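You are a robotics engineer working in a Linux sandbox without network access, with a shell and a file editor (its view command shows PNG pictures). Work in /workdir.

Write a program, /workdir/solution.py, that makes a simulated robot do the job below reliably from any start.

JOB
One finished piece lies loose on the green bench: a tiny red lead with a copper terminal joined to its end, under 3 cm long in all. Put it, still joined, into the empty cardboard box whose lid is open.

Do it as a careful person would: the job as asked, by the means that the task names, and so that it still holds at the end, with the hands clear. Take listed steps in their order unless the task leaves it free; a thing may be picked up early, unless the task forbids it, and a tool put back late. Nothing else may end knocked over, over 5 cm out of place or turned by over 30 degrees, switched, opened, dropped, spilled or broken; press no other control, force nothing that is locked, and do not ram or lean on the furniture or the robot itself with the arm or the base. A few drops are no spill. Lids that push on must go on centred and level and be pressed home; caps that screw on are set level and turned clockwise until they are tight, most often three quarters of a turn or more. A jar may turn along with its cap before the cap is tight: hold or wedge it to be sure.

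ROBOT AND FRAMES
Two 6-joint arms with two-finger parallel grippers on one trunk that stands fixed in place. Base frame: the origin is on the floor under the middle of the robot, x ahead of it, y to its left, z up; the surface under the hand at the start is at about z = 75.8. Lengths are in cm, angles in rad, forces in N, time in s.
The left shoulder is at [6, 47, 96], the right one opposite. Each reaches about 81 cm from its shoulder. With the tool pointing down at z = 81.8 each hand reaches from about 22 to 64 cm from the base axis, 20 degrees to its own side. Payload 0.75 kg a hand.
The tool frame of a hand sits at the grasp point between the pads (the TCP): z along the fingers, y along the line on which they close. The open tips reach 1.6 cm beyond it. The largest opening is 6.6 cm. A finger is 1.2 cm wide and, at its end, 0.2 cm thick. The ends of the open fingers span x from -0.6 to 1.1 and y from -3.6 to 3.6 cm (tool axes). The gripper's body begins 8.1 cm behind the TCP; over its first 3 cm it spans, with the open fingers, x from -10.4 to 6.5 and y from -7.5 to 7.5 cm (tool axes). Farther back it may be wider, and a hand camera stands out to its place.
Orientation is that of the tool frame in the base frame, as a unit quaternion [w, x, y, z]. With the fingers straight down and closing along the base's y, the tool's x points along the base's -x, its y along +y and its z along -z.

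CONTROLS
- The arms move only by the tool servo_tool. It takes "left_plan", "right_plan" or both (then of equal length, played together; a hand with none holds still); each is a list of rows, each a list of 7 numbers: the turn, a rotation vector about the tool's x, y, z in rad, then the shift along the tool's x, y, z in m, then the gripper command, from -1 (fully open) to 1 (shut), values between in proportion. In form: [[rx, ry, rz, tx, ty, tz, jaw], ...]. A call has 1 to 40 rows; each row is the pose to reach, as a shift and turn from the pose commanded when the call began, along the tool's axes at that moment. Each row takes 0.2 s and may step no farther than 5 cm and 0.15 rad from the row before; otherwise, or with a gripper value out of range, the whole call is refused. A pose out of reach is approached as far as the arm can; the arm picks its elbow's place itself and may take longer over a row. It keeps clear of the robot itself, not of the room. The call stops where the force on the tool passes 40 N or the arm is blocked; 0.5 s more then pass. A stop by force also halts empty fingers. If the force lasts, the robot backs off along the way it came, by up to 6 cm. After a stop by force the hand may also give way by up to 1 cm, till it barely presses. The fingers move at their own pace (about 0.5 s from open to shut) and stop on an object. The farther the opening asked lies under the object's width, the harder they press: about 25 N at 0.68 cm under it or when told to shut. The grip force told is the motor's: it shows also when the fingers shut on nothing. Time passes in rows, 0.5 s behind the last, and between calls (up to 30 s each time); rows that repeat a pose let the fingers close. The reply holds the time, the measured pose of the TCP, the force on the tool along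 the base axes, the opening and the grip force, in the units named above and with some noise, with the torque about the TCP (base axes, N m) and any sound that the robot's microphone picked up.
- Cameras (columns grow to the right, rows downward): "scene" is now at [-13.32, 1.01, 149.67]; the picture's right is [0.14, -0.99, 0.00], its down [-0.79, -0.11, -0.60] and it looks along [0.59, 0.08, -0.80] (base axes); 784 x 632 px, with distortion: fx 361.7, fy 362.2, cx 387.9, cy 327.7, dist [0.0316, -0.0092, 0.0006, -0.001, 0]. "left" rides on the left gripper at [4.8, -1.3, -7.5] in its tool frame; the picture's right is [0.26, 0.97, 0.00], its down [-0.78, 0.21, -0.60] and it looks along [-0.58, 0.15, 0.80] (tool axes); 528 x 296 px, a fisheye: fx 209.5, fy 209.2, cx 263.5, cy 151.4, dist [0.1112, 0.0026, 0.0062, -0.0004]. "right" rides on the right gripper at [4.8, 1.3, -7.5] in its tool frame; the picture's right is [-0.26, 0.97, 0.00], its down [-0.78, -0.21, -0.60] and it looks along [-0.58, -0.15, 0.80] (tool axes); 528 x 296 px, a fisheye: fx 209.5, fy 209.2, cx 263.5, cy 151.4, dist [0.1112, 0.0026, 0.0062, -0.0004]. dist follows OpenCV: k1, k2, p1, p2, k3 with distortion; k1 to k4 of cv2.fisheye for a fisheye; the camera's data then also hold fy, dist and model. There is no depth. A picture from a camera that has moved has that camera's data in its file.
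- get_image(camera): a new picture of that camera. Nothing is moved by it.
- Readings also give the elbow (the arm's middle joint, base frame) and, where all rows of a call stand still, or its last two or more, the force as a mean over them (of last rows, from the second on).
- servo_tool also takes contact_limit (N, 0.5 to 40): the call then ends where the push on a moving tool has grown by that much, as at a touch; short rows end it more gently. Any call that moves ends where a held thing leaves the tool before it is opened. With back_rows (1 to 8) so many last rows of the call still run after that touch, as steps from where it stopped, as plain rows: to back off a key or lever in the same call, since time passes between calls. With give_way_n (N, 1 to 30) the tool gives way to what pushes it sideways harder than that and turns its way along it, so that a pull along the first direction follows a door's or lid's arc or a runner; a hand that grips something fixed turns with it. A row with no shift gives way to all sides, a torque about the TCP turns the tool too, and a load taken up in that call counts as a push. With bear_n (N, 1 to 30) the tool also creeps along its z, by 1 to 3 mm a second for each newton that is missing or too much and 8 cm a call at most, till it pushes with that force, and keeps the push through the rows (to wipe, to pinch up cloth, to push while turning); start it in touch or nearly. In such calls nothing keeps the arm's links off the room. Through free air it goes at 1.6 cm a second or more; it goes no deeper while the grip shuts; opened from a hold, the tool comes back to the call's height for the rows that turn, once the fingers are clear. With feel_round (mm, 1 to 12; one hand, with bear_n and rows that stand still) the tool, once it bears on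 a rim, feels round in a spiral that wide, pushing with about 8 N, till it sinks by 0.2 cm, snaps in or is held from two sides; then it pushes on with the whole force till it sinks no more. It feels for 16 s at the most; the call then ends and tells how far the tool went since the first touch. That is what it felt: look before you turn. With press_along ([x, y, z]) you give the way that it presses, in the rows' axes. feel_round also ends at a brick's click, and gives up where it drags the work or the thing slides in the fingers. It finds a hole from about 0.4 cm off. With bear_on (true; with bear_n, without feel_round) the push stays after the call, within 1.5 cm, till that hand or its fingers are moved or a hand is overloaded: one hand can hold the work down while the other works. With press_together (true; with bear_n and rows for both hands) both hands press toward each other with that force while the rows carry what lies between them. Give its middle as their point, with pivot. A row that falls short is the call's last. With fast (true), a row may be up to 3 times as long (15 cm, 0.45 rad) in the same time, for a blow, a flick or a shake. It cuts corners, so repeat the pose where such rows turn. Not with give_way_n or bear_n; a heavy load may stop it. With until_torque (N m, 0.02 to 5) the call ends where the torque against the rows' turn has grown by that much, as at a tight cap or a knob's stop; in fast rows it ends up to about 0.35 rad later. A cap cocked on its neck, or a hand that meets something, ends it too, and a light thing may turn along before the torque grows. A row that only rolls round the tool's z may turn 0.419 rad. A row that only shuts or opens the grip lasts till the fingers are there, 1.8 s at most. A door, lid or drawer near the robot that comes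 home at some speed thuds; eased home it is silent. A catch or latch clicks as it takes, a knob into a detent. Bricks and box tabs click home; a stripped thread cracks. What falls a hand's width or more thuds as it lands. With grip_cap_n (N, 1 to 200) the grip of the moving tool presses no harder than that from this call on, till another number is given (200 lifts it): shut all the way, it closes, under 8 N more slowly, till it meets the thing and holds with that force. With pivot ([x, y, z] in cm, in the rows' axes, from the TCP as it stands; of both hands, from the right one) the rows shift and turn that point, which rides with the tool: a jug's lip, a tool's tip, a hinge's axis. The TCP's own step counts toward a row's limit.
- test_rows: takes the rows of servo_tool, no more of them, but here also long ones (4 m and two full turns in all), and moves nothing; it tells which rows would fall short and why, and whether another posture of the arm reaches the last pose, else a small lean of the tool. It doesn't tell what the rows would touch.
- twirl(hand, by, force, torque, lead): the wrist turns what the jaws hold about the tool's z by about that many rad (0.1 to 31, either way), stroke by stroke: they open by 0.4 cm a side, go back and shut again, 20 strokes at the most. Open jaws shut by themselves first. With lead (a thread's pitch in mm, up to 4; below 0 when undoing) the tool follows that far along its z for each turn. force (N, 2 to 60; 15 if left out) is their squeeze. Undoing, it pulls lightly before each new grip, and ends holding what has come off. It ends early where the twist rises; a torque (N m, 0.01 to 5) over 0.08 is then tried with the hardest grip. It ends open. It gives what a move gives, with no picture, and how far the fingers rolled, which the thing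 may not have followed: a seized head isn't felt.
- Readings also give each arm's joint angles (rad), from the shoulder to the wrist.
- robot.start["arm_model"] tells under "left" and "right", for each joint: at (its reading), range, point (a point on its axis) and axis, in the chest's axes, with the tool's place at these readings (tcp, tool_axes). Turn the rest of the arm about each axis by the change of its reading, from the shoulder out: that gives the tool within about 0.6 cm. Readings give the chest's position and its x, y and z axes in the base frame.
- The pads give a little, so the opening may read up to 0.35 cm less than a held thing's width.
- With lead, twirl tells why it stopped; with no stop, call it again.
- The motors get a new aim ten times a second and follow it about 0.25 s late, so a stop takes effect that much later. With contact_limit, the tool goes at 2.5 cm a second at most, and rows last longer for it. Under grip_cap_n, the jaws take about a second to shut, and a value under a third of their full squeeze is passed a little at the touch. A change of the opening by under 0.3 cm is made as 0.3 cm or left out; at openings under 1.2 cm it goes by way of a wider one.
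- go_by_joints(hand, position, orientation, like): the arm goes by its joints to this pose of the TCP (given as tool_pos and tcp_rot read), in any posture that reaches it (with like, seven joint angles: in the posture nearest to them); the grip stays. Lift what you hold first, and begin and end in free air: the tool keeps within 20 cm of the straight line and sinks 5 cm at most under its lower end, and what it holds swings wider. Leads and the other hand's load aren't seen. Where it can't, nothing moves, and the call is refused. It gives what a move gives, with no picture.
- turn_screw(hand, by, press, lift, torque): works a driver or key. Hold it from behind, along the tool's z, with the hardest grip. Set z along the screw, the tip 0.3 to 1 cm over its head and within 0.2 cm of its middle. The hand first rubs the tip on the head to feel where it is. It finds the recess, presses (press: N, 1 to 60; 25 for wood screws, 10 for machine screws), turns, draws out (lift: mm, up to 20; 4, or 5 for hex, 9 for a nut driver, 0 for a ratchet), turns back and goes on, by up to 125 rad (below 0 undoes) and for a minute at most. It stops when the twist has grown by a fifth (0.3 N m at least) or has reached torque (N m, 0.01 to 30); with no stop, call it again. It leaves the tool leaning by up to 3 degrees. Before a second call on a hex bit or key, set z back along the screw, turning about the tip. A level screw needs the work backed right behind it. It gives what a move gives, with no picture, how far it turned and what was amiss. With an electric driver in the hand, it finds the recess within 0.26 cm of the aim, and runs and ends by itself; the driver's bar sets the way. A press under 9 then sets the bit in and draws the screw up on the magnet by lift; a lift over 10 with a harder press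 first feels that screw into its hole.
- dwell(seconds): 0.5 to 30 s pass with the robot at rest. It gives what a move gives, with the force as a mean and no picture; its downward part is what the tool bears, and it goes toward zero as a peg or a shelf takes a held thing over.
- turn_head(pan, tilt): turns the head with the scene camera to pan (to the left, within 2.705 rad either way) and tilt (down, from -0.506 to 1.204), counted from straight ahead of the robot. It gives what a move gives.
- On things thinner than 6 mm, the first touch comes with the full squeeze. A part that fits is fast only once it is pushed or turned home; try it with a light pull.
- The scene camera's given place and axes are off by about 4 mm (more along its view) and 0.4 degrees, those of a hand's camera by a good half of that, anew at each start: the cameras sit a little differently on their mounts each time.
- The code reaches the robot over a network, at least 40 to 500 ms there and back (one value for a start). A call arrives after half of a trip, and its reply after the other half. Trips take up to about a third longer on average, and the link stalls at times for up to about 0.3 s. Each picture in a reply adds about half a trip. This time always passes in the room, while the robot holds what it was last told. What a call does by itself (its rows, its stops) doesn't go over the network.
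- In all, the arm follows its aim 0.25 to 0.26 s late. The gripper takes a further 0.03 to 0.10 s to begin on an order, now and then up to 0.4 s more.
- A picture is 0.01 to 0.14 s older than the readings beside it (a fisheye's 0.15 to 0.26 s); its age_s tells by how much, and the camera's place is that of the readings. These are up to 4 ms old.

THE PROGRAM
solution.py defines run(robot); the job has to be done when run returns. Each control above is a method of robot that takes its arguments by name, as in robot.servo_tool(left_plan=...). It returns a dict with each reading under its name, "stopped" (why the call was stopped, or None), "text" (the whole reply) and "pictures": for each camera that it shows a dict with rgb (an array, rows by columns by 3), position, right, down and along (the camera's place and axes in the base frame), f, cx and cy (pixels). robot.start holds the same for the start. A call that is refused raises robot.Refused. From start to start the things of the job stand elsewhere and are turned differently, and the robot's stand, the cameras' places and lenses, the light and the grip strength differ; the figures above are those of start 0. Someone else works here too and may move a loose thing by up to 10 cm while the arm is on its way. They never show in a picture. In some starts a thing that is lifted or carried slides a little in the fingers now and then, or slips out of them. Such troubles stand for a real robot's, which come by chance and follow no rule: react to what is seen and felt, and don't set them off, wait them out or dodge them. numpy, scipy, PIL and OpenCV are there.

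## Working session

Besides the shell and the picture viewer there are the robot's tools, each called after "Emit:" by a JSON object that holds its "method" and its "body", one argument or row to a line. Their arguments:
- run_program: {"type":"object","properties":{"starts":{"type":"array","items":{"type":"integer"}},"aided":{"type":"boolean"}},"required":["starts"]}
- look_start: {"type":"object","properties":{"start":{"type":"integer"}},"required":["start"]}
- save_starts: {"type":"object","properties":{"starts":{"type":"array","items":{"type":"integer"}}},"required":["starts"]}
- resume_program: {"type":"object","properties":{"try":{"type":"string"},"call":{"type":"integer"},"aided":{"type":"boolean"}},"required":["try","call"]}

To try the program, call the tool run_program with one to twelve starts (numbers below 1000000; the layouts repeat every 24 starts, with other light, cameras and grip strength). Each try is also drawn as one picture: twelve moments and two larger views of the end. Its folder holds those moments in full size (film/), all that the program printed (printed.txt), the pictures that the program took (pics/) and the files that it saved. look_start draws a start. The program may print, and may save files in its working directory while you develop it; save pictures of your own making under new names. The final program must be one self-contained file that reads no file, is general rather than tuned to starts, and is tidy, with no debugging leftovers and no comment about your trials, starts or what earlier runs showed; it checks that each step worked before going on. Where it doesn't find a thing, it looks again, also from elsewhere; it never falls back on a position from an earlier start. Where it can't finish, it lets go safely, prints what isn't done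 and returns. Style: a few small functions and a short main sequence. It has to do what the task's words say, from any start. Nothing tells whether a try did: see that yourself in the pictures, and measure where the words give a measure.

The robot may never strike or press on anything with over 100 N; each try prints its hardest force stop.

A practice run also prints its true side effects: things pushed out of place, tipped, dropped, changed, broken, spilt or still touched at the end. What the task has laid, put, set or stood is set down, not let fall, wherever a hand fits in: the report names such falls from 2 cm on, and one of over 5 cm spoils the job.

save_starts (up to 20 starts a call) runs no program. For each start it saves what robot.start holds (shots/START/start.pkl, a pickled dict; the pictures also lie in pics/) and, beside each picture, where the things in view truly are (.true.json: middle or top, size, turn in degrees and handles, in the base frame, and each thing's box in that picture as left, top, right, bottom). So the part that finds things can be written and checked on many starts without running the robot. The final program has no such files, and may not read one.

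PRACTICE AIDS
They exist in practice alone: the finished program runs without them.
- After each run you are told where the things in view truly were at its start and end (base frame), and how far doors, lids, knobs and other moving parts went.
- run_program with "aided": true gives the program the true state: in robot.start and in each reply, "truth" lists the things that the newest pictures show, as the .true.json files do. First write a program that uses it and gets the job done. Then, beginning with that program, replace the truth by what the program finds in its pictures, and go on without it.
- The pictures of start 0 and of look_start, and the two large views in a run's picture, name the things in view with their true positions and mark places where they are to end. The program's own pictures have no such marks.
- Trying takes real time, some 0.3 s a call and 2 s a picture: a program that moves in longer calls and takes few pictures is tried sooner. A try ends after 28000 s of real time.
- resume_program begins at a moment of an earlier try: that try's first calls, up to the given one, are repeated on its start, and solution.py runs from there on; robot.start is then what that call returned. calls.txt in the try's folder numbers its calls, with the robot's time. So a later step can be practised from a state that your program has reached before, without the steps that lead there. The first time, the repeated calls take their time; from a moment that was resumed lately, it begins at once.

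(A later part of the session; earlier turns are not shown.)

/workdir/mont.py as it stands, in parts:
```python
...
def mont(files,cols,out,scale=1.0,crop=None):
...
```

```bash
cd /workdir && cat solution.py
```

```text
"""Pick the tiny lead with its terminal off the green bench and set it down in the open box.

Lengths are in cm, angles in rad, and places in the base frame unless stated otherwise.
A hand pose is six numbers: the middle of the fingertips (3), the hand's yaw, and its lean
(a rotation vector about the base's x and y).
"""
from collections import namedtuple
from itertools import product

import cv2
import numpy as np
from scipy.optimize import least_squares
from scipy.spatial.transform import Rotation

BENCH_Z = 76.0
PIECE_Z = BENCH_Z + 0.2
CARRY_Z = BENCH_Z + 17.0
# Along the piece from the middle of its red sleeve: where the hand grips it, and the terminal's end.
GRIP_AT, TERMINAL_END = -0.25, 1.7
LEAST_RED = 0.045  # how much the sleeve must stand out from the bench
WORK_MIDDLE, WORK_RADIUS = (42.0, 0.0), 40.0
HEAD_POSES = ((0.0, 0.95), (0.3, 0.8), (-0.3, 1.05))

# The box in its own frame: origin under its middle, y towards the hinge of the lid.
HALF_WIDTH, HALF_LENGTH, FLOOR, RIM = 4.5, 7.5, 0.4, 6.5
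HINGE = np.array([0.0, HALF_LENGTH, RIM])
LID_AXES = Rotation.from_euler("x", 30, degrees=True).as_matrix()
LID_LENGTH, FLAP = 15.0, 1.4

SHOULDERS = {"left": np.array([6.0, 47.0, 96.0]), "right": np.array([6.0, -47.0, 96.0])}
TIP = np.array([0.38, 0.0, 1.6])  # middle of the fingertips in the tool frame
TIP_TO_WRIST, EASY_REACH, FULL_REACH = 21.6, 57.0, 59.5
MAX_ROLL, MAX_LEAN, SHOULDER_SLACK = 2.5, 0.8, 0.04
GRASP_GAP, RELEASE_GAP, FULL_GAP = 2.0, 1.3, 6.6
TOUCH_N, GRIP_N = 4.0, 8.0
LEAST_DIP = 0.09  # how far the gripping hand leans towards the terminal at least
# Rail, cameras and wrist of the hand: least x, greatest x, half width in y, distance behind the tips.
HAND_BLOCKS = ((-2.6, 2.0, 7.5, 8.6), (0.0, 6.4, 2.2, 8.5), (-11.3, 0.0, 2.6, 9.9), (-3.7, 3.3, 3.5, 9.5))
# How far a hand may truly be turned (3) and shifted (3) from its readings.
HAND_SPREAD = np.array([0.05, 0.05, 0.05, 0.8, 0.8, 0.4])
FULL_DOUBT = np.diag(HAND_SPREAD ** 2)
# Planning costs: of passing the piece to the other arm, and of a pose that is too bad to try.
RELAY_COST, HOPELESS = 4.0, 20.0

Box = namedtuple("Box", "x y yaw")
Piece = namedtuple("Piece", "place yaw")  # the middle of the red lead, and the way from there to the terminal


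# ---------------------------------------------------------------- geometry

def turn(vector):
    return Rotation.from_rotvec(vector).as_matrix()


def yaw_turn(angle):
    return turn([0.0, 0.0, angle])


def length(vectors):
    return np.linalg.norm(vectors, axis=-1)


def unit(vectors):
    return vectors / length(vectors)[..., None]


def bearing(vectors):
    return np.arctan2(vectors[..., 1], vectors[..., 0])


def wrap(angle, period=2 * np.pi):
    return (angle + period / 2) % period - period / 2


def lattice(*values):
    return np.array(list(product(*values)), float)


def grid(xs, ys, z):
    return np.stack(np.broadcast_arrays(xs[:, None], ys, z), -1)


def from_box(box, points):
    return np.asarray(points) @ yaw_turn(box.yaw).T + [box.x, box.y, BENCH_Z]


def to_box(box, points):
    return (np.asarray(points) - [box.x, box.y, BENCH_Z]) @ yaw_turn(box.yaw)


def from_lid(points):
    return points @ LID_AXES.T + HINGE


def hand_axes(poses):
    lean, yaw = poses[..., [4, 5, 5]] * [1, 1, 0], poses[..., [3, 3, 3]] * [0, 0, 1]
    return turn(lean) @ turn(yaw) @ np.diag([-1.0, 1.0, -1.0])


def jaw(gap):
    return 1 - 2 * gap / FULL_GAP


def estimate(misfit, mean, doubt, tolerances=(None,)):
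    """Least squares with a prior: value, covariance, surprise. Ever narrower tolerances shed outliers."""
    weights = np.linalg.cholesky(np.linalg.inv(doubt)).T

    def errors(change, tolerance):
        miss = misfit(mean + change)
        return np.r_[miss if tolerance is None else 0.5 * miss / np.hypot(miss, tolerance), weights @ change]

    change = np.zeros(len(mean))
    for tolerance in tolerances:
        fit = least_squares(errors, change, x_scale=np.sqrt(np.diag(doubt)), args=(tolerance,), max_nfev=25)
        change = fit.x
    return mean + change, np.linalg.inv(fit.jac.T @ fit.jac), 2 * fit.cost


# ---------------------------------------------------------------- cameras

def balanced(rgb):
    """The image without the camera's colour cast, as told by its greys: the robot itself fills much of each view."""
    _, sat, val = hsv(rgb)
    greys = np.r_[rgb[(sat < 0.35) & (val > 0.12) & (val < 0.85)][::8], np.ones((1, 3))]
    return np.uint8(np.rint(rgb / np.median(greys / greys.mean(1, keepdims=True), 0)).clip(0, 255))


def picture(robot, camera):
    pic = robot.get_image(camera=camera)["pictures"][camera]
    return {**pic, "rgb": balanced(pic["rgb"])}


def view_axes(pic):
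    return np.array([pic["right"], pic["down"], pic["along"]])


def sight_line(pic, points):
    """Directions to points in the camera's own axes."""
    return unit((points - pic["position"]) @ view_axes(pic).T)


def sample(pic, image, points):
    """Values of an image of this camera at a two-dimensional array of points; zero out of view."""
    x, y, z = np.moveaxis(sight_line(pic, points), -1, 0)
    k, side = pic["dist"], np.hypot(x, y) + 1e-9
    angle = np.minimum(np.arctan2(side, z), 1.5)
    if pic["model"] == "fisheye":
        radius = angle * np.polyval([*k[3::-1], 1.0], angle ** 2)
    else:
        radius = np.tan(angle) * np.polyval([k[4], k[1], k[0], 1.0], np.tan(angle) ** 2)
    pixels = pic["cx"] + pic["f"] * radius * x / side, pic["cy"] + pic["fy"] * radius * y / side
    return cv2.remap(image, *np.float32(np.where(angle < 1.05, pixels, -1e4)), cv2.INTER_LINEAR)


def rays(pic, pixels):
    lens = np.array([[pic["f"], 0, pic["cx"]], [0, pic["fy"], pic["cy"]], [0, 0, 1]])
    undistort = cv2.fisheye.undistortPoints if pic["model"] == "fisheye" else cv2.undistortPoints
    flat = undistort(np.float64(pixels).reshape(-1, 1, 2), lens, np.float64(pic["dist"])).reshape(-1, 2)
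    return unit(np.c_[flat, np.ones(len(flat))] @ view_axes(pic))


def top_view(pic, middle, radius, step):
    """A round part of the picture laid flat on the bench, and the place of each of its pixels."""
    ticks = np.arange(-radius - 1, radius + 1, step)
    places = grid(middle[0] + ticks, middle[1] + ticks, PIECE_Z)
    inside = np.hypot(ticks[:, None], ticks) < radius
    return np.float32(sample(pic, pic["rgb"], places) * inside[..., None]), places


def hsv(rgb):
    return cv2.split(cv2.cvtColor(np.float32(rgb) / 255, cv2.COLOR_RGB2HSV))


def is_bench(rgb):
    hue, sat, val = hsv(rgb)
    return (hue > 110) & (hue < 180) & (sat > 0.2) & (val > 0.14)


def is_card(rgb):
    hue, sat, val = hsv(rgb)
    return np.where(sat > 0.2, (hue > 35) & (hue < 100) & (val > 0.35), val > 0.84)


def square(size):
    return np.ones([int(size / 2) * 2 + 1] * 2, np.uint8)


def blur(image, sigma):
    return cv2.GaussianBlur(image, (0, 0), sigma)


# ---------------------------------------------------------------- seeing the box

def box_guesses(pic):
    """Rough poses that put card over the body and the open lid, and bench around the foot."""
    rgb = blur(pic["rgb"], 0.8)
    card, bench = np.float32(is_card(rgb)), np.float32(is_bench(rgb))
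    across, along = np.linspace(-3.9, 3.9, 3), np.linspace(-6.9, 6.9, 5)
    tests = ((0.5, card - bench, lattice(across, along, [0.5, RIM])),
             (0.4, card - bench, from_lid(lattice(across, np.linspace(2, LID_LENGTH - 0.6, 5), [0]))),
             (0.3, bench, np.r_[lattice([-6.5, 6.5], along, [0]), lattice(across, [-9.5], [0])]))
    ticks = np.arange(-WORK_RADIUS, WORK_RADIUS)
    middles = lattice(WORK_MIDDLE[0] + ticks, WORK_MIDDLE[1] + ticks, [BENCH_Z])
    whole_bench = cv2.morphologyEx(bench, cv2.MORPH_CLOSE, square(140))  # wooden floors have the colour of card
    likely = sample(pic, whole_bench, middles[None]) * sample(pic, card, middles[None] + [0, 0, RIM])
    middles = middles[likely[0] > 0.5]
    guesses = []
    for yaw in np.radians(np.arange(0, 360, 7.5)) if len(middles) else []:
        scores = sum(weight * sample(pic, image, middles[:, None] + points @ yaw_turn(yaw).T).mean(1)
                     for weight, image, points in tests)
        guesses.append((scores.max(), Box(*middles[scores.argmax(), :2], yaw)))
    return [box for score, box in sorted(guesses, reverse=True)[:8] if score > 0.65]


def own_card(pic, card, box):
    """Those patches of a mask of card that lie about where the box should show, without the cartons around it."""
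    count, labels = cv2.connectedComponents(np.uint8(card))
    rows, cols = np.indices(card.shape)[:, ::3, ::3].reshape(2, -1)
    misses = outline_misses(box, pic["position"], rays(pic, np.c_[cols, rows]))
    votes = np.bincount(labels[rows, cols], np.sign(0.04 - misses) * (misses < 0.2), count)
    return card & (votes > 0)[labels]


def card_border(pic, box=None):
    """Rays through the pixels that are halfway up a step from bench to card: any card, or that of this box."""
    rgb = blur(pic["rgb"], 0.8)
    red, card = np.float32(rgb[..., 0]), own_card(pic, is_card(rgb), box) if box else is_card(rgb)
    level = red - (cv2.dilate(red, square(7)) + cv2.erode(red, square(7))) / 2
    near_both = np.all([cv2.dilate(cv2.erode(np.uint8(mask), square(3)), square(9))
                        for mask in (card, is_bench(rgb))], 0)
    pixels = []
    for right, down in ((1, 0), (0, 1)):
        beside = np.roll(level, (-down, -right), (0, 1))
        rows, cols = np.nonzero((near_both & (level * beside < 0))[:-1, :-1])
        share = level[rows, cols] / (level - beside)[rows, cols]
        pixels.extend(np.c_[cols + right * share, rows + down * share])
    return rays(pic, pixels[::2]) if pixels else np.zeros((0, 3))


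def outline_misses(box, eye, directions):
    """The angle by which each ray from the eye passes outside the box and its lid (inside: below zero)."""
    sides = [-HALF_WIDTH, HALF_WIDTH]
    misses = []
    for part in (lattice(sides, [-HALF_LENGTH, HALF_LENGTH], [0, RIM]),
                 from_lid(lattice(sides, [0, LID_LENGTH], [0])),
                 from_lid(lattice(sides, [LID_LENGTH], [0, FLAP]))):
        corners = unit(from_box(box, part) - eye)
        normals = unit(np.cross(corners[:, None], corners)[~np.eye(len(corners), dtype=bool)])
        outline = normals[(normals @ corners.T).max(1) < 1e-9]
        misses.append((directions @ outline.T).max(1))
    return np.min(misses, 0)


def find_box(pic, last=None):
    """The open box in a picture, or None. The pose in which it was last seen is one more guess."""
    border, pixel = card_border(pic), 1 / pic["f"]

    def misses(values):
        return outline_misses(Box(*values[:3]), pic["position"] + [0, 0, values[3]], border)

    best, best_match = None, 40
    for guess in ([last] if last else []) + box_guesses(pic):
        values, _, _ = estimate(misses, np.r_[guess, 0], np.diag([2, 2, 0.1, 0.4]) ** 2, (4 * pixel, 1.5 * pixel))
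        match = np.sum(np.abs(misses(values)) < 1.5 * pixel)
        if match > max(best_match, 0.6 * np.sum(misses(values) < 8 * pixel)):
            best, best_match = Box(*values[:3]), match
    return best


# ---------------------------------------------------------------- seeing the piece

def stand_out(top, bench, step):
    """How much warmer and how much redder than the bench around it each pixel of a top view is."""
    share = blur(np.float32(bench), 0.8 / step)
    ground = blur(top * bench[..., None], 0.8 / step) / (share[..., None] + 1e-3)
    excess = blur(top - ground, 0.08 / step) / (ground[..., 1:2] + 20)
    # Red is measured off the plane of the bench's colour and the greys, so shade and glints don't count.
    return excess[..., 0] * (share > 0.3), np.sum(excess * unit(np.cross(ground + [0, 1, 0], [1, 1, 1])), -1)


def sliver(points):
    """Width, length and direction (either way round) of a patch of points."""
    spreads, axes = np.linalg.eigh(np.cov(points[:, :2].T))
    return *np.sqrt(12 * np.abs(spreads)), axes[:, 1]


def find_piece(pic, middle=WORK_MIDDLE, radius=WORK_RADIUS, step=0.1):
    """The likeliest sliver with a red part that lies alone on the bench near middle, or None."""
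    top, places = top_view(pic, middle, radius, step)
    bench = is_bench(top)
    warm, red = stand_out(top, bench, step)
    bulky = cv2.dilate(cv2.erode(np.uint8(~bench), square(1.5 / step)), square(2.0 / step))
    warm[bulky > 0] = 0
    blobs = np.uint8(warm > np.maximum(0.12, 0.3 * cv2.dilate(warm, square(0.8 / step))))
    blobs = cv2.morphologyEx(blobs, cv2.MORPH_CLOSE, square(0.3 / step))
    _, labels, stats, _ = cv2.connectedComponentsWithStats(blobs)
    best, best_score = None, LEAST_RED
    for label in np.nonzero(np.abs(stats[:, cv2.CC_STAT_AREA] * step ** 2 - 1.5) < 1.2)[0]:
        blob = labels == label
        points, redness = places[blob], red[blob]
        width, size, axis = sliver(points)
        distance = cv2.distanceTransform(np.uint8(~blob), cv2.DIST_L2, 3) * step
        score = redness.max() * bench[(distance > 0.4) & (distance < 0.9)].mean() ** 4
        if 1.4 < size < 3.3 and width < 1.1 and score > best_score:
            lead = points[redness > 0.5 * redness.max()].mean(0)
            ends = [warm[length(places[..., :2] - lead[:2] - 1.4 * way) < 0.4].clip(0).sum() for way in (axis, -axis)]
            best, best_score = Piece(lead, bearing(axis if ends[0] > ends[1] else -axis)), score
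    return best


def follow_piece(pic, piece, step=0.04):
    """The piece by its red sleeve alone, for views in which the fingers crowd it. None if it has gone."""
    top, places = top_view(pic, piece.place, 2.5, step)
    _, red = stand_out(top, is_bench(top), step)
    red *= 120 / (blur(top[..., 1], 0.08 / step) + 20)  # so that a shaded sleeve outdoes a bright terminal
    peak = np.argmax(red / (1 + (length(places - piece.place) / 1.5) ** 4))
    _, labels = cv2.connectedComponents(np.uint8(red > 0.55 * red.flat[peak]))
    sleeve = places[labels == labels.flat[peak]]
    if red.flat[peak] < LEAST_RED or not 0.1 < len(sleeve) * step ** 2 < 1.0:
        return None
    return Piece(sleeve.mean(0), piece.yaw + wrap(bearing(sliver(sleeve)[2]) - piece.yaw, np.pi))


def shows_piece_inside(pic, box):
    """Whether a red spot lies on the part of the box's floor that the picture shows."""
    floor = grid(np.arange(-HALF_WIDTH, HALF_WIDTH, 0.1), np.arange(-HALF_LENGTH, HALF_LENGTH, 0.1), FLOOR)
    eye = to_box(box, pic["position"])
    at_rim = floor + (eye - floor) * (RIM - FLOOR) / (eye[2] - FLOOR)
    in_view = np.all(np.abs(at_rim[..., :2]) < [HALF_WIDTH - 0.8, HALF_LENGTH - 0.8], -1)
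    top = blur(sample(pic, pic["rgb"], from_box(box, floor)), 0.8)
    (hue, sat, _), (card_hue, card_sat, card_val) = hsv(top), hsv(cv2.medianBlur(top, 13))
    card = cv2.erode(np.uint8((card_hue > 20) & (card_hue < 85) & (card_sat > 0.3) & (card_val > 0.2)), square(7))
    return np.sum(in_view & (card > 0) & (sat > 0.3) & (wrap(card_hue - hue, 360) > 6)) >= 8


def fingertip_shift(pic, tip, axes, gap):
< truncated lines 337-491 >
..., 4, 2]) * pixel)
        matched = np.abs(misses(error)) < 2.5 * pixel
        if matched.sum() < max(50, 0.5 * len(border)) or np.any(np.abs(error) > 4 * HAND_SPREAD):
            return False
        self.error, self.doubt = error, doubt
        return True


# ---------------------------------------------------------------- planning

def box_shell(box):
    """Points on the walls and the lid of the box."""
    across, along = np.linspace(-HALF_WIDTH, HALF_WIDTH, 10), np.linspace(-HALF_LENGTH, HALF_LENGTH, 16)
    heights, up_lid = [2.5, 4.5, RIM], np.linspace(1, LID_LENGTH, 15)
    walls = np.r_[lattice(across[[0, -1]], along, heights), lattice(across, along[[0, -1]], heights)]
    lid = np.r_[lattice(across[::3], up_lid, [0]), lattice(across, [LID_LENGTH], [0, FLAP])]
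    return from_box(box, np.r_[walls, from_lid(lid)])


def clearance(poses, gap, points, overhang=(0.0, 0.0, 0.0)):
    """Room between the points and the hand, with what it holds, as it comes in along its fingers to each pose."""
    x, y, z = np.moveaxis(np.float32((points - poses[:, None, :3]) @ hand_axes(poses)), -1, 0)
    y, taper = np.abs(y), 0.4 * np.clip(-z, 0, 6.2)
    parts = [(np.abs(x) - 0.6 - taper, y - gap / 2 - 0.25 - taper, z),
             (np.abs(x - overhang[0] / 2) - abs(overhang[0]) / 2, y - 0.4, z - max(overhang[2], 0))]
    parts += [(np.maximum(low - x, x - high), y - half, 1.3 * (z + behind)) for low, high, half, behind in HAND_BLOCKS]
    room = [np.linalg.norm(np.maximum(part, 0), axis=0) + np.minimum(np.max(part, 0), 0) for part in parts]
    return np.min(room, axis=(0, 2))


def crowding(room, wanted):
    return 1.5 * np.maximum(wanted - room, 0) ** 2 / wanted + 4 * np.maximum(0.7 - room, 0) + 6 * np.maximum(-room, 0)


def strain(arm, poses):
    """The cost of stretching, rolling and leaning the arm to each pose."""
    wrist = arm.wrist(poses)
    excess = (length(wrist) - FULL_REACH, 10 * (np.abs(poses[:, 3] - bearing(wrist)) - MAX_ROLL),
              20 * (length(poses[:, 4:]) - MAX_LEAN))
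    return 8 * np.maximum(excess, 0).sum(0) + 0.2 * np.maximum(length(wrist) - EASY_REACH, 0) ** 2


def best_pose(arm, low, high, cost):
    """The cheapest pose between two places that the arm can take, and its cost, by a narrowing search."""
    yaw_now, ahead, groups = arm.pose()[3], bearing(low - SHOULDERS[arm.side]), np.arange(10)
    low, high = np.r_[low, ahead - MAX_ROLL, -MAX_LEAN, -MAX_LEAN], np.r_[high, ahead + MAX_ROLL, MAX_LEAN, MAX_LEAN]
    random = np.random.default_rng(0)
    poses = random.uniform(low, high, (len(groups), 150, 6))
    poses[..., 3] = np.linspace(low[3], high[3], len(groups))[:, None]
    for scatter in np.geomspace(0.12, 0.003, 30):
        flat = poses.reshape(-1, 6)
        costs = (cost(flat) + strain(arm, flat) + 0.12 * np.abs(flat[:, 3] - yaw_now)).reshape(len(groups), -1)
        best = poses[groups, costs.argmin(1)]
        poses = np.clip(best[:, None] + scatter * (high - low) * random.normal(size=(len(groups), 40, 6)), low, high)
        poses[:, 0] = best
    return best[costs.min(1).argmin()], costs.min()


def grip_spot(piece):
    """Where the fingertips belong: on the sleeve, but not so far forward that they pinch the joint."""
    return np.r_[piece.place[:2], BENCH_Z] + GRIP_AT * yaw_turn(piece.yaw)[:, 0]


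def plan_grasp(arm, piece, box):
    """Pose and cost for taking the piece by its sleeve."""
    shell, spot = box_shell(box), grip_spot(piece)

    def cost(poses):
        askew, lean = wrap(poses[:, 3] - piece.yaw, np.pi), length(poses[:, 4:])
        # The corners of the tips that lie over the sleeve have to be the lowest, or they ride over it.
        raised = np.maximum(LEAST_DIP + hand_axes(poses)[..., 2] @ yaw_turn(piece.yaw)[:, 0], 0)
        return (crowding(clearance(poses, GRASP_GAP, shell), 3.0) + 10 * askew ** 2 + 2 * lean + 8 * lean ** 2
                + 10 * raised + 40 * raised ** 2 + 50 * hand_axes(poses)[:, 2, 1] ** 2)

    return best_pose(arm, spot, spot, cost)


def plan_release(arm, box):
    """Pose and cost for letting go on the floor of the box, or as low over it as the hand fits."""
    shell, lowest, overhang = box_shell(box), FLOOR + 0.4, arm.overhang * arm.holds()

    def cost(poses):
        tip, end = to_box(box, poses[:, :3]), to_box(box, poses[:, :3] + hand_axes(poses) @ overhang)
        stray = np.maximum(np.abs([tip, end])[..., :2] - [HALF_WIDTH - 2.2, HALF_LENGTH - 2.5], 0).sum((0, 2))
        # The terminal must not be the first to meet the floor: that would bend the joint.
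        droop = np.maximum(lowest + 0.3 - end[:, 2], 0) * arm.holds()
        fall, lean = tip[:, 2] - lowest, length(poses[:, 4:])
        return (crowding(clearance(poses, RELEASE_GAP, shell, overhang), 2.0) + 10 * (stray + droop)
                + 1.5 * fall + 0.2 * fall ** 2 + lean + 2 * lean ** 2 + 0.05 * length((tip + end)[:, :2] / 2))

    middle = from_box(box, [0, 0, lowest])
    return best_pose(arm, middle - [5, 5, 0], middle + [5, 5, 3.5], cost)


def choose_arm(arms, piece, box):
    """The arm that is to pick the piece up, though the other may have to put it in the box; or None."""
    grasps, releases = [plan_grasp(arm, piece, box)[1] for arm in arms], [plan_release(arm, box)[1] for arm in arms]
    costs = np.add.outer(grasps, releases) + RELAY_COST * (1 - np.eye(2))
    picker, packer = np.unravel_index(costs.argmin(), costs.shape)
    return arms[picker] if max(grasps[picker], releases[packer]) < HOPELESS else None


def free_spot(pic, box):
    """A bare place on the bench, away from the box, that both arms reach as easily as may be."""
    top, places = top_view(pic, WORK_MIDDLE, WORK_RADIUS, 1.0)
    bare = cv2.distanceTransform(np.uint8(is_bench(top)), cv2.DIST_L2, 3)
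    off_box = length(places[:, :, None, :2] - box_shell(box)[:, :2]).min(-1)
    stretch = np.max([length(places - shoulder) for shoulder in SHOULDERS.values()], 0)
    cost = stretch - 10 * np.minimum(bare, 4.5) - 2 * np.minimum(off_box, 8)
    return places.reshape(-1, 3)[cost.argmin()]


# ---------------------------------------------------------------- steps

def withdraw(arm, z=CARRY_Z):
    """Draw the hand back along its fingers to about this height. False if it stays lower."""
    pose = arm.pose()
    for _ in range(3):
        if arm.pose()[2] < z - 1.5 and arm.unload():
            arm.move(arm.at_height(pose, z), step=1.3)
    return arm.pose()[2] >= z - 1.5


def park(arm):
    """Take the hand up and to its own side, out of the scene camera's way."""
    home = np.array([23.0, 0.87 * SHOULDERS[arm.side][1], BENCH_Z + 30, 0, 0, 0])
    if not arm.holds():
        arm.gap = GRASP_GAP
    for _ in range(3):
        if length(arm.pose()[:3] - home[:3]) > 6 and withdraw(arm):
            arm.move(home, step=4.0, rest=0)


def survey(robot, box):
    """The box and the piece on the bench as the head sees them; None for what it doesn't."""
    seen = piece = None
    for pan, tilt in HEAD_POSES:
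        robot.turn_head(pan=pan, tilt=tilt)
        pic = picture(robot, "scene")
        seen, piece = find_box(pic, box) or seen, find_piece(pic) or piece
        if seen and piece:
            break
    return seen, piece


def search_by_hand(arms, find):
    """Look down on the bench from many places, till find sees its thing in a picture."""
    for arm in arms:
        arm.gap = FULL_GAP
        for x in (28.0, 40.0, 52.0):
            lookout = np.array([x, 0.3 * SHOULDERS[arm.side][1], BENCH_Z + 24, 0, 0, 0])
            arm.move(arm.at_height(lookout, lookout[2], EASY_REACH))
            found = find(arm.look())
            if found:
                break
        park(arm)
        if found:
            return found
    return None


def still_there(robot, piece, box):
    """False if the head sees the piece or the box in a new place."""
    pic = picture(robot, "scene")
    piece_now, box_now = find_piece(pic, piece.place, 14) or piece, find_box(pic, box) or box
    return length(piece_now.place - piece.place) < 1 and length(box_shell(box_now) - box_shell(box)).max() < 2


def touch_bench(arm, aim):
    """Rest the fingertips lightly on the bench and take the hand's height from that. False if that fails."""
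    if not arm.move(arm.at_height(aim, arm.pose()[2]), rest=10, bear_n=TOUCH_N):
        return False
    slope = np.abs(hand_axes(arm.pose())[2])
    offset = BENCH_Z + 0.5 * slope[0] + arm.gap / 2 * slope[1] - arm.read_hand()[0][2]
    return arm.learn(lambda error: (error[5:] - offset) / 0.1)


def straddle(arm, piece, aim):
    """From above, rest the open fingertips on the bench at either side of the piece. The piece as seen, or None."""
    arm.gap = GRASP_GAP
    if not (withdraw(arm, BENCH_Z + 3) and arm.settle(aim, 3.0, 0.5)):
        return None
    arm.align_to_fingers()
    return (arm.align_to_piece(piece) and arm.settle(aim, 1.0, 0.25) and arm.align_to_piece(piece)
            and touch_bench(arm, aim) and follow_piece(arm.look(), piece))


def grip_miss(arm, piece):
    """How far the grip spot lies from the fingertips, along the piece and across it."""
    return (grip_spot(piece) - arm.pose()[:3]) @ yaw_turn(piece.yaw) * [1, 1, 0]


def close_in(arm, piece, box):
    """Bring the fingers almost shut round the right part of the sleeve. The piece as seen, or None."""
    allowance = np.array([0.15, 0.0, 0.0])
    for attempt in range(10):
        grasp, _ = plan_grasp(arm, piece, box)
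        if length(grasp[3:] - arm.pose()[3:]) > 0.5:
            return None
        aim = grasp[:3] + yaw_turn(piece.yaw) @ allowance
        planned_yaw, piece = piece.yaw, straddle(arm, piece, np.r_[aim, grasp[3:]])
        if not piece:
            return None
        miss = grip_miss(arm, piece)
        if length(miss) < 0.45:
            # Closing fingers let the hand skid, and a tilted hand loses touch: so touch and look once more.
            arm.set_fingers(1.3, 0.8)
            piece = touch_bench(arm, arm.pose()) and follow_piece(arm.look(), piece)
            if not piece:
                return None
            miss[0] = grip_miss(arm, piece)[0]
            if max(abs(miss[0]), 0.5 * abs(piece.yaw - planned_yaw)) < 0.1 + 0.015 * attempt:
                return piece
            arm.set_fingers(RELEASE_GAP)
        allowance += miss / (attempt + 1.4)
    return None


def grip(arm, piece):
    """Shut the fingers by stages, so that they straighten the piece before they squeeze it."""
    pose = arm.pose()
    arm.overhang = (piece.place + TERMINAL_END * yaw_turn(piece.yaw)[:, 0] - pose[:3]) @ hand_axes(pose) * [1, 0, 1]
    arm.set_fingers(0.46, 0, 0)
    return arm.holds()


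def pick(arm, piece, box):
    """Come down on the piece by sight, grip it and lift it in one piece. False if that didn't work."""
    arm.gap = GRASP_GAP
    for height in (CARRY_Z - BENCH_Z, 11.0, 7.5):
        grasp, _ = plan_grasp(arm, piece, box)
        piece = arm.settle(grasp, height, 1.0) and still_there(arm.robot, piece, box) and arm.align_to_piece(piece)
        if not piece:
            return False
    piece = close_in(arm, piece, box)
    return bool(piece) and grip(arm, piece) and withdraw(arm) and arm.holds() and not arm.parted


def let_go(arm, pose):
    """Lower the piece to a pose and open the fingers there. False if it didn't get that low."""
    if not arm.settle(pose, pose[2] - BENCH_Z + 2, 0.4):
        return False
    for _ in range(3):
        if arm.pose()[2] > pose[2] + 0.3:
            arm.move(arm.at_height(pose, pose[2]), step=0.7)
    if not arm.holds() or arm.pose()[2] > pose[2] + 1.0:
        return False
    arm.set_fingers(RELEASE_GAP)
    return True


def hover_over_box(arm, box):
    """Bring the hand over the box by sight. The pose for letting go, or None if that didn't work."""
    for height, within in ((CARRY_Z - BENCH_Z, 1.5), (RIM + 6, 0.8)):
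        release, _ = plan_release(arm, box)
        if not (arm.settle(release, height, within) and arm.align_to_box(box)):
            return None
    return release


def put_in_box(arm, box):
    """Set the held piece down in the box. False if the fingers didn't open there."""
    release = hover_over_box(arm, box)
    return (release is not None and arm.settle(release, RIM + 1.5, 0.4) and arm.align_to_box(box)
            and arm.settle(release, RIM - 1, 0.4) and let_go(arm, release))


def put_on_bench(arm, box):
    """Set the held piece down where either arm can take it up again. False if it is still held."""
    park(arm)
    spot = Piece(free_spot(picture(arm.robot, "scene"), box), 0.0)
    pose, _ = plan_grasp(arm, spot, box)
    for _ in range(4):
        if arm.holds() and arm.settle(pose, CARRY_Z - BENCH_Z, 1.5):
            let_go(arm, pose + [0, 0, 0.6, 0, 0, 0])
    return not arm.holds()


def deliver(arm, arms, box):
    """Take the held piece to the box, wherever that stands by now. True if it is then seen inside."""
    for _ in range(3):
        box = find_box(picture(arm.robot, "scene"), box) or box
        costs = {each: plan_release(each, box)[1] for each in arms}
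        if not arm.holds() or costs[arm] > min(HOPELESS, min(costs.values()) + RELAY_COST):
            break
        if put_in_box(arm, box):
            return seen_in_box(arm, box, (9.0, 17.0))
        park(arm)
    return False


def seen_in_box(arm, box, heights):
    for height in heights:
        withdraw(arm, BENCH_Z + height)
        if shows_piece_inside(arm.look(), box):
            return True
    return False


def look_into_box(arms, box):
    arm = min(arms, key=lambda arm: plan_release(arm, box)[1])
    seen = hover_over_box(arm, box) is not None and seen_in_box(arm, box, (12.0, 18.0))
    park(arm)
    return seen


def pack_piece(robot, arms):
    """Do the job, starting over after each mishap. What went wrong in the end, or None."""
    box = None
    for _ in range(7):
        for arm in arms:
            park(arm)
        box, piece = survey(robot, box)
        box = box or search_by_hand(arms, find_box)
        if not box:
            return "the open box was not found"
        if not piece and look_into_box(arms, box):
            return None
        piece = piece or search_by_hand(arms, find_piece)
        if not piece:
            return "the piece was not found"
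        arm = choose_arm(arms, piece, box)
        if not arm:
            return "the piece or the box is out of reach"
        delivered = pick(arm, piece, box) and deliver(arm, arms, box)
        if arm.holds() and not put_on_bench(arm, box):
            return "it could not be set down"
        if arm.parted:
            return "its terminal was heard to come off"
        if delivered:
            return None
    return "it could not be picked up and carried there"


def run(robot):
    arms = [Arm(robot, side) for side in SHOULDERS]
    problem = pack_piece(robot, arms)
    for arm in arms:
        park(arm)
    print(f"Not done: the joined piece is not in the box; {problem}." if problem else "The piece lies in the box.")
```

View /workdir/v/zoom.png

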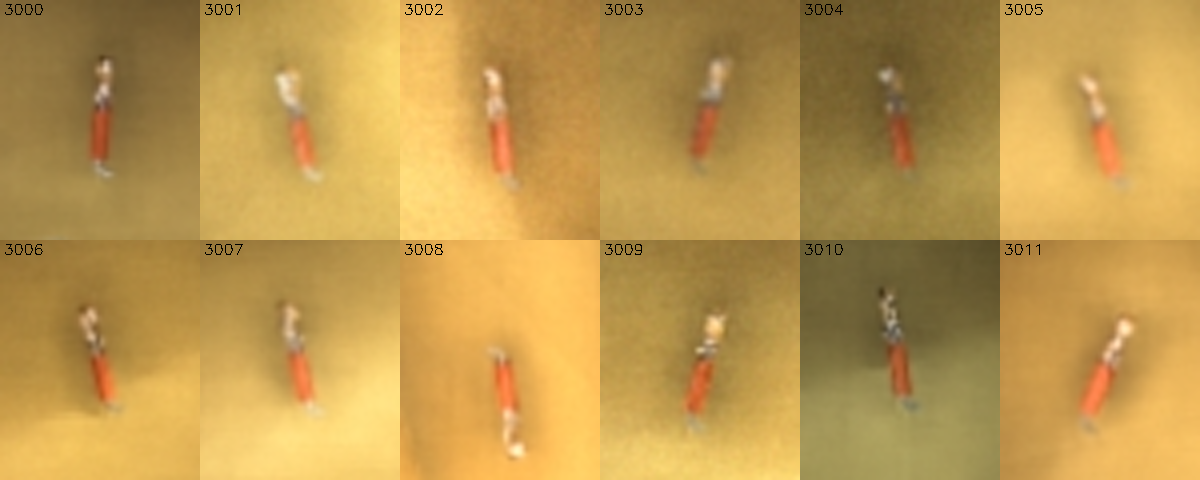

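```bash
cd /workdir && sed -n 335,495p solution.py; ls runs | tail -14; cat mont.py
```

```text
def fingertip_shift(pic, tip, axes, gap):
    """How far (tool frame) the dark fingertips show from their due place in the picture of their own camera."""
    corner, runs = np.array([0.5, gap / 2, 0.0]), np.linspace(0.2, 0.8, 5)[:, None]
    outline = np.r_[corner + runs * [-1, 0, 0], corner + runs * [-0.4, 1, 0]]
    outward = np.repeat([[0, -0.08, 0], [0.08, 0, 0]], len(runs), 0)
    ticks = np.arange(-0.8, 0.8, 0.025)
    shifts, light = lattice(ticks, ticks, [0]), np.log(np.float32(pic["rgb"][..., 1]) + 10)
    beside, within = (sample(pic, light, tip + (shifts[:, None] + np.r_[points, points * [1, -1, 1]]) @ axes.T)
                      for points in (outline + outward, outline - outward))
    contrast = np.tanh((beside - within) / 0.4).mean(1)
    return shifts[contrast.argmax()] * (contrast.max() > 0.2)


# ---------------------------------------------------------------- one arm

class Arm:
    """An arm, with a running estimate of how far its hand truly is from where it is read."""

    def __init__(self, robot, side):
        self.robot, self.side = robot, side
        self.readings = robot.start
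        self.parted = False  # whether the terminal was heard to pop off, and not to snap back on
        self.error, self.doubt = np.zeros(6), FULL_DOUBT
        self.camera_shift = np.zeros(3)  # of the hand's camera on its mount, in the tool frame
        self.gap = FULL_GAP
        self.overhang = np.zeros(3)  # from the fingertips to the held terminal's end, in the tool frame

    def reading(self, name):
        return self.readings[f"{self.side}_{name}"]

    def read_hand(self):
        """The fingertips' middle and the tool's axes, as the motors tell them."""
        axes = Rotation.from_quat(np.roll(self.reading("tcp_rot"), -1)).as_matrix()
        return self.reading("tool_pos") + axes @ TIP, axes

    def wrist(self, poses):
        """From the shoulder to the wrist, with the hand truly at these poses."""
        fingers = hand_axes(poses)[..., 2] @ turn(self.error[:3])
        return poses[..., :3] - self.error[3:] - TIP_TO_WRIST * fingers - SHOULDERS[self.side]

    def pose(self):
        tip, axes = self.read_hand()
        axes = turn(self.error[:3]) @ axes
        lean = Rotation.align_vectors([axes[:, 2]], [[0, 0, -1]])[0].as_rotvec()
        pose = np.r_[tip + self.error[3:], bearing(-turn(-lean) @ axes[:, 0]), lean[:2]]
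        ahead = bearing(self.wrist(pose))
        pose[3] = ahead + wrap(pose[3] - ahead)
        return pose

    def at_height(self, pose, z, reach=None):
        """The pose slid along its fingers to height z, leaning more where the reach demands it."""
        reach = reach or np.clip(length(self.wrist(pose)), EASY_REACH, FULL_REACH)
        fingers = hand_axes(pose)[:, 2]
        pose = np.r_[pose[:3] + fingers * (z - pose[2]) / fingers[2], pose[3:]]
        for _ in range(80):
            wrist = self.wrist(pose)
            if length(wrist) > reach + 0.2:
                pose[4:] += 0.01 * unit(np.cross(wrist, [0, 0, 1]))[:2]
        return pose

    def servo(self, rows, **options):
        """Play rows and listen. False if they were stopped or refused."""
        try:
            self.readings = self.robot.servo_tool(**{f"{self.side}_plan": rows}, **options)
        except self.robot.Refused:
            return False
        for sound in self.readings.get("heard", "").split(", "):
            self.parted = {"pop": True, "snap": False}.get(sound, self.parted)
        return not self.readings["stopped"]

    def move(self, goal, step=3.0, rest=1, **options):
        """Go straight to a pose and rest there for some rows. False if that didn't run to its end."""
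        start = self.pose()
        travel = max(length(goal[:3] - start[:3]), 32 * length(goal[3:] - start[3:]))
        count = int(travel / step) + 1
        if count > 24:
            return all(self.move(pose, step, rest) for pose in ((start + goal) / 2, goal))
        path = np.r_[np.linspace(start, goal, count + 1)[1:], np.tile(goal, (rest, 1))]
        tip, axes = self.read_hand()
        turns = axes.T @ turn(-self.error[:3]) @ hand_axes(path)
        shifts = (path[:, :3] - self.error[3:] - tip) @ axes + TIP - turns @ TIP
        self.doubt = self.doubt + (1 - np.exp(-travel / 80)) * (FULL_DOUBT - self.doubt)
        rows = np.c_[Rotation.from_matrix(turns).as_rotvec(), shifts / 100, np.full(len(path), jaw(self.gap))]
        return self.servo(rows.tolist(), **options)

    def set_fingers(self, *gaps):
        """Take the fingers gently to one opening after the other, with the hand at rest."""
        for gap in gaps:
            self.gap = gap
            self.servo([[0.0] * 6 + [jaw(gap)]] * 2, grip_cap_n=GRIP_N)

    def settle(self, pose, height, within):
        """Go to this height over a pose, and correct what the soft joints leave. False if it stays far off."""
        goal = self.at_height(pose, BENCH_Z + height)
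        for _ in range(4):
            if not self.move(goal):
                return False
            off = length((self.pose() - goal) * [1, 1, 0.5, 5, 8, 8])
            if off < within:
                break
        return off < within + 0.6

    def unload(self):
        """Swing up about the shoulder by its slack. Drawn back without that, the hand first dips."""
        pose, shoulder = self.pose(), SHOULDERS[self.side]
        swing = SHOULDER_SLACK * unit(np.cross(self.wrist(pose), [0, 0, 1]))
        return self.move(np.r_[shoulder + turn(swing) @ (pose[:3] - shoulder), pose[3], pose[4:] + swing[:2]], rest=0)

    def holds(self):
        return self.gap == 0 and 0.08 < self.reading("finger_gap") < 0.6

    def corrected(self, pic, error):
        """The picture of this hand's camera, placed as it is if the hand is off by error."""
        (tip, axes), spin = self.read_hand(), turn(error[:3])
        position = tip + error[3:] + spin @ (pic["position"] + axes @ self.camera_shift - tip)
        return {**pic, "position": position, **{name: spin @ pic[name] for name in ("right", "down", "along")}}

    def look(self):
        return self.corrected(picture(self.robot, self.side), self.error)

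    def learn(self, misfit):
        """Take in a measurement of the hand's error, unless it is too surprising to be true."""
        error, doubt, surprise = estimate(misfit, self.error, self.doubt)
        if surprise < 16:
            self.error, self.doubt = error, doubt
        return surprise < 16

    def align_to_fingers(self):
        """Correct the camera's place on the hand by the sight of the open fingertips."""
        pic = picture(self.robot, self.side)
        self.camera_shift = -fingertip_shift(pic, *self.read_hand(), self.reading("finger_gap"))

    def align_to_piece(self, piece):
        """Correct the hand's pose by the sight of the piece. The piece as seen, or None if it isn't there."""
        raw = picture(self.robot, self.side)
        pic = self.corrected(raw, self.error)
        seen = follow_piece(pic, piece) if self.pose()[2] < BENCH_Z + 5 else find_piece(pic, piece.place, 7, 0.04)
        if not seen or abs(wrap(seen.yaw - piece.yaw, np.pi)) > 0.35:
            return None
        sight = sight_line(pic, seen.place)
        for _ in range(2):
            if self.learn(lambda error: (sight_line(self.corrected(raw, error), piece.place) - sight) / 0.008):
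                return Piece(piece.place, seen.yaw)
            self.doubt = FULL_DOUBT
        return None

    def align_to_box(self, box):
        """Correct the hand's pose by the outline of the box. False if it isn't where it should be."""
        raw = picture(self.robot, self.side)
        border, pixel = card_border(self.corrected(raw, self.error), box) @ turn(self.error[:3]), 1 / raw["f"]

        def misses(error):
            return outline_misses(box, self.corrected(raw, error)["position"], border @ turn(error[:3]).T)

        border = border[np.abs(misses(self.error)) < 0.2]
        error, doubt, _ = estimate(misses, self.error, self.doubt, np.array([16, 8, 4, 2]) * pixel)
        matched = np.abs(misses(error)) < 2.5 * pixel
        if matched.sum() < max(50, 0.5 * len(border)) or np.any(np.abs(error) > 4 * HAND_SPREAD):
            return False
        self.error, self.doubt = error, doubt
048_start2023
048_start2024
049_start3000
049_start3001
049_start3002
049_start3003
049_start3004
049_start3005
049_start3006
049_start3007
049_start3008
049_start3009
049_start3010
049_start3011
import cv2,numpy as np,sys
def mont(files,cols,out,scale=1.0,crop=None):
    ims=[]
    for f in files:
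        im=cv2.imread(f) if isinstance(f,str) else f
        if crop: im=im[crop[1]:crop[3],crop[0]:crop[2]]
        im=cv2.resize(im,None,fx=scale,fy=scale,interpolation=cv2.INTER_CUBIC)
        if isinstance(f,str): cv2.putText(im,f[-32:],(3,14),0,0.45,(0,255,255),1)
        ims.append(im)
    h=max(i.shape[0] for i in ims); w=max(i.shape[1] for i in ims)
    rows=(len(ims)+cols-1)//cols
    M=np.zeros((rows*h,cols*w,3),np.uint8)
    for k,i in enumerate(ims): M[k//cols*h:k//cols*h+i.shape[0],k%cols*w:k%cols*w+i.shape[1]]=i
    cv2.imwrite(out,M)
```

```bash
cd /workdir && python -c "
import glob
from mont import mont
fs=[sorted(f for f in glob.glob(d+'/pics/*.png') if 'scene' not in f)[-1] for d in sorted(glob.glob('runs/049_*'))]
mont(fs,3,'v/last.png',scale=0.8)
"; ls runs/049_start3011; ls runs/049_start3011/pics | grep png | tr '\n' ' '; cut -c1-110 runs/049_start3011/calls.txt | awk 'NR%1==0' | grep -v servo_tool | head -70
```

```text
calls.txt
film
film.png
pics
printed.txt
solution.py
000_left.png 000_right.png 000_scene.png 005_scene.png 007_scene.png 008_right.png 010_scene.png 011_right.png 013_scene.png 014_right.png 016_right.png 017_right.png 021_right.png 023_right.png 028_right.png 029_right.png 032_right.png 035_right.png 039_right.png 040_right.png 044_right.png 046_right.png 051_right.png 057_right.png 058_right.png 063_right.png 066_right.png 071_right.png 077_right.png 078_right.png 082_right.png 085_right.png 090_right.png 096_right.png 097_right.png 100_right.png 103_right.png 108_right.png 115_scene.png 117_scene.png 129_scene.png 131_scene.png 132_left.png 134_scene.png 135_left.png 137_scene.png 138_left.png 140_left.png 141_left.png 143_left.png 145_left.png 150_left.png 156_left.png 157_left.png 161_left.png 163_left.png 168_left.png 175_scene.png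 177_left.png 179_left.png 182_left.png 190_left.png 3 5.8 s turn_head
4 6.0 s get_image
6 11.0 s get_image
7 11.7 s get_image
9 13.8 s get_image
10 14.4 s get_image
12 16.2 s get_image
13 17.1 s get_image
15 18.9 s get_image
16 19.1 s get_image
19 21.6 s get_image
21 24.7 s get_image
25 28.8 s get_image
26 29.1 s get_image
29 31.5 s get_image
31 34.7 s get_image
35 38.6 s get_image
36 38.9 s get_image
39 41.3 s get_image
41 44.5 s get_image
45 50.4 s get_image
50 55.6 s get_image
51 55.9 s get_image
55 59.4 s get_image
57 62.6 s get_image
61 68.5 s get_image
66 74.2 s get_image
67 74.5 s get_image
71 78.0 s get_image
73 81.1 s get_image
77 86.8 s get_image
82 92.0 s get_image
83 92.3 s get_image
86 94.8 s get_image
88 97.9 s get_image
92 103.6 s get_image
98 112.6 s get_image
100 116.0 s get_image
109 134.3 s turn_head
110 134.5 s get_image
112 140.2 s get_image
113 140.9 s get_image
115 142.9 s get_image
116 143.6 s get_image
118 145.4 s get_image
119 146.1 s get_image
121 147.8 s get_image
122 148.1 s get_image
124 149.4 s get_image
126 152.6 s get_image
130 158.8 s get_image
135 164.4 s get_image
136 164.7 s get_image
140 168.2 s get_image
142 171.4 s get_image
146 177.1 s get_image
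152 186.5 s get_image
154 191.9 s get_image
156 193.7 s get_image
159 196.4 s get_image
166 204.8 s get_image
```

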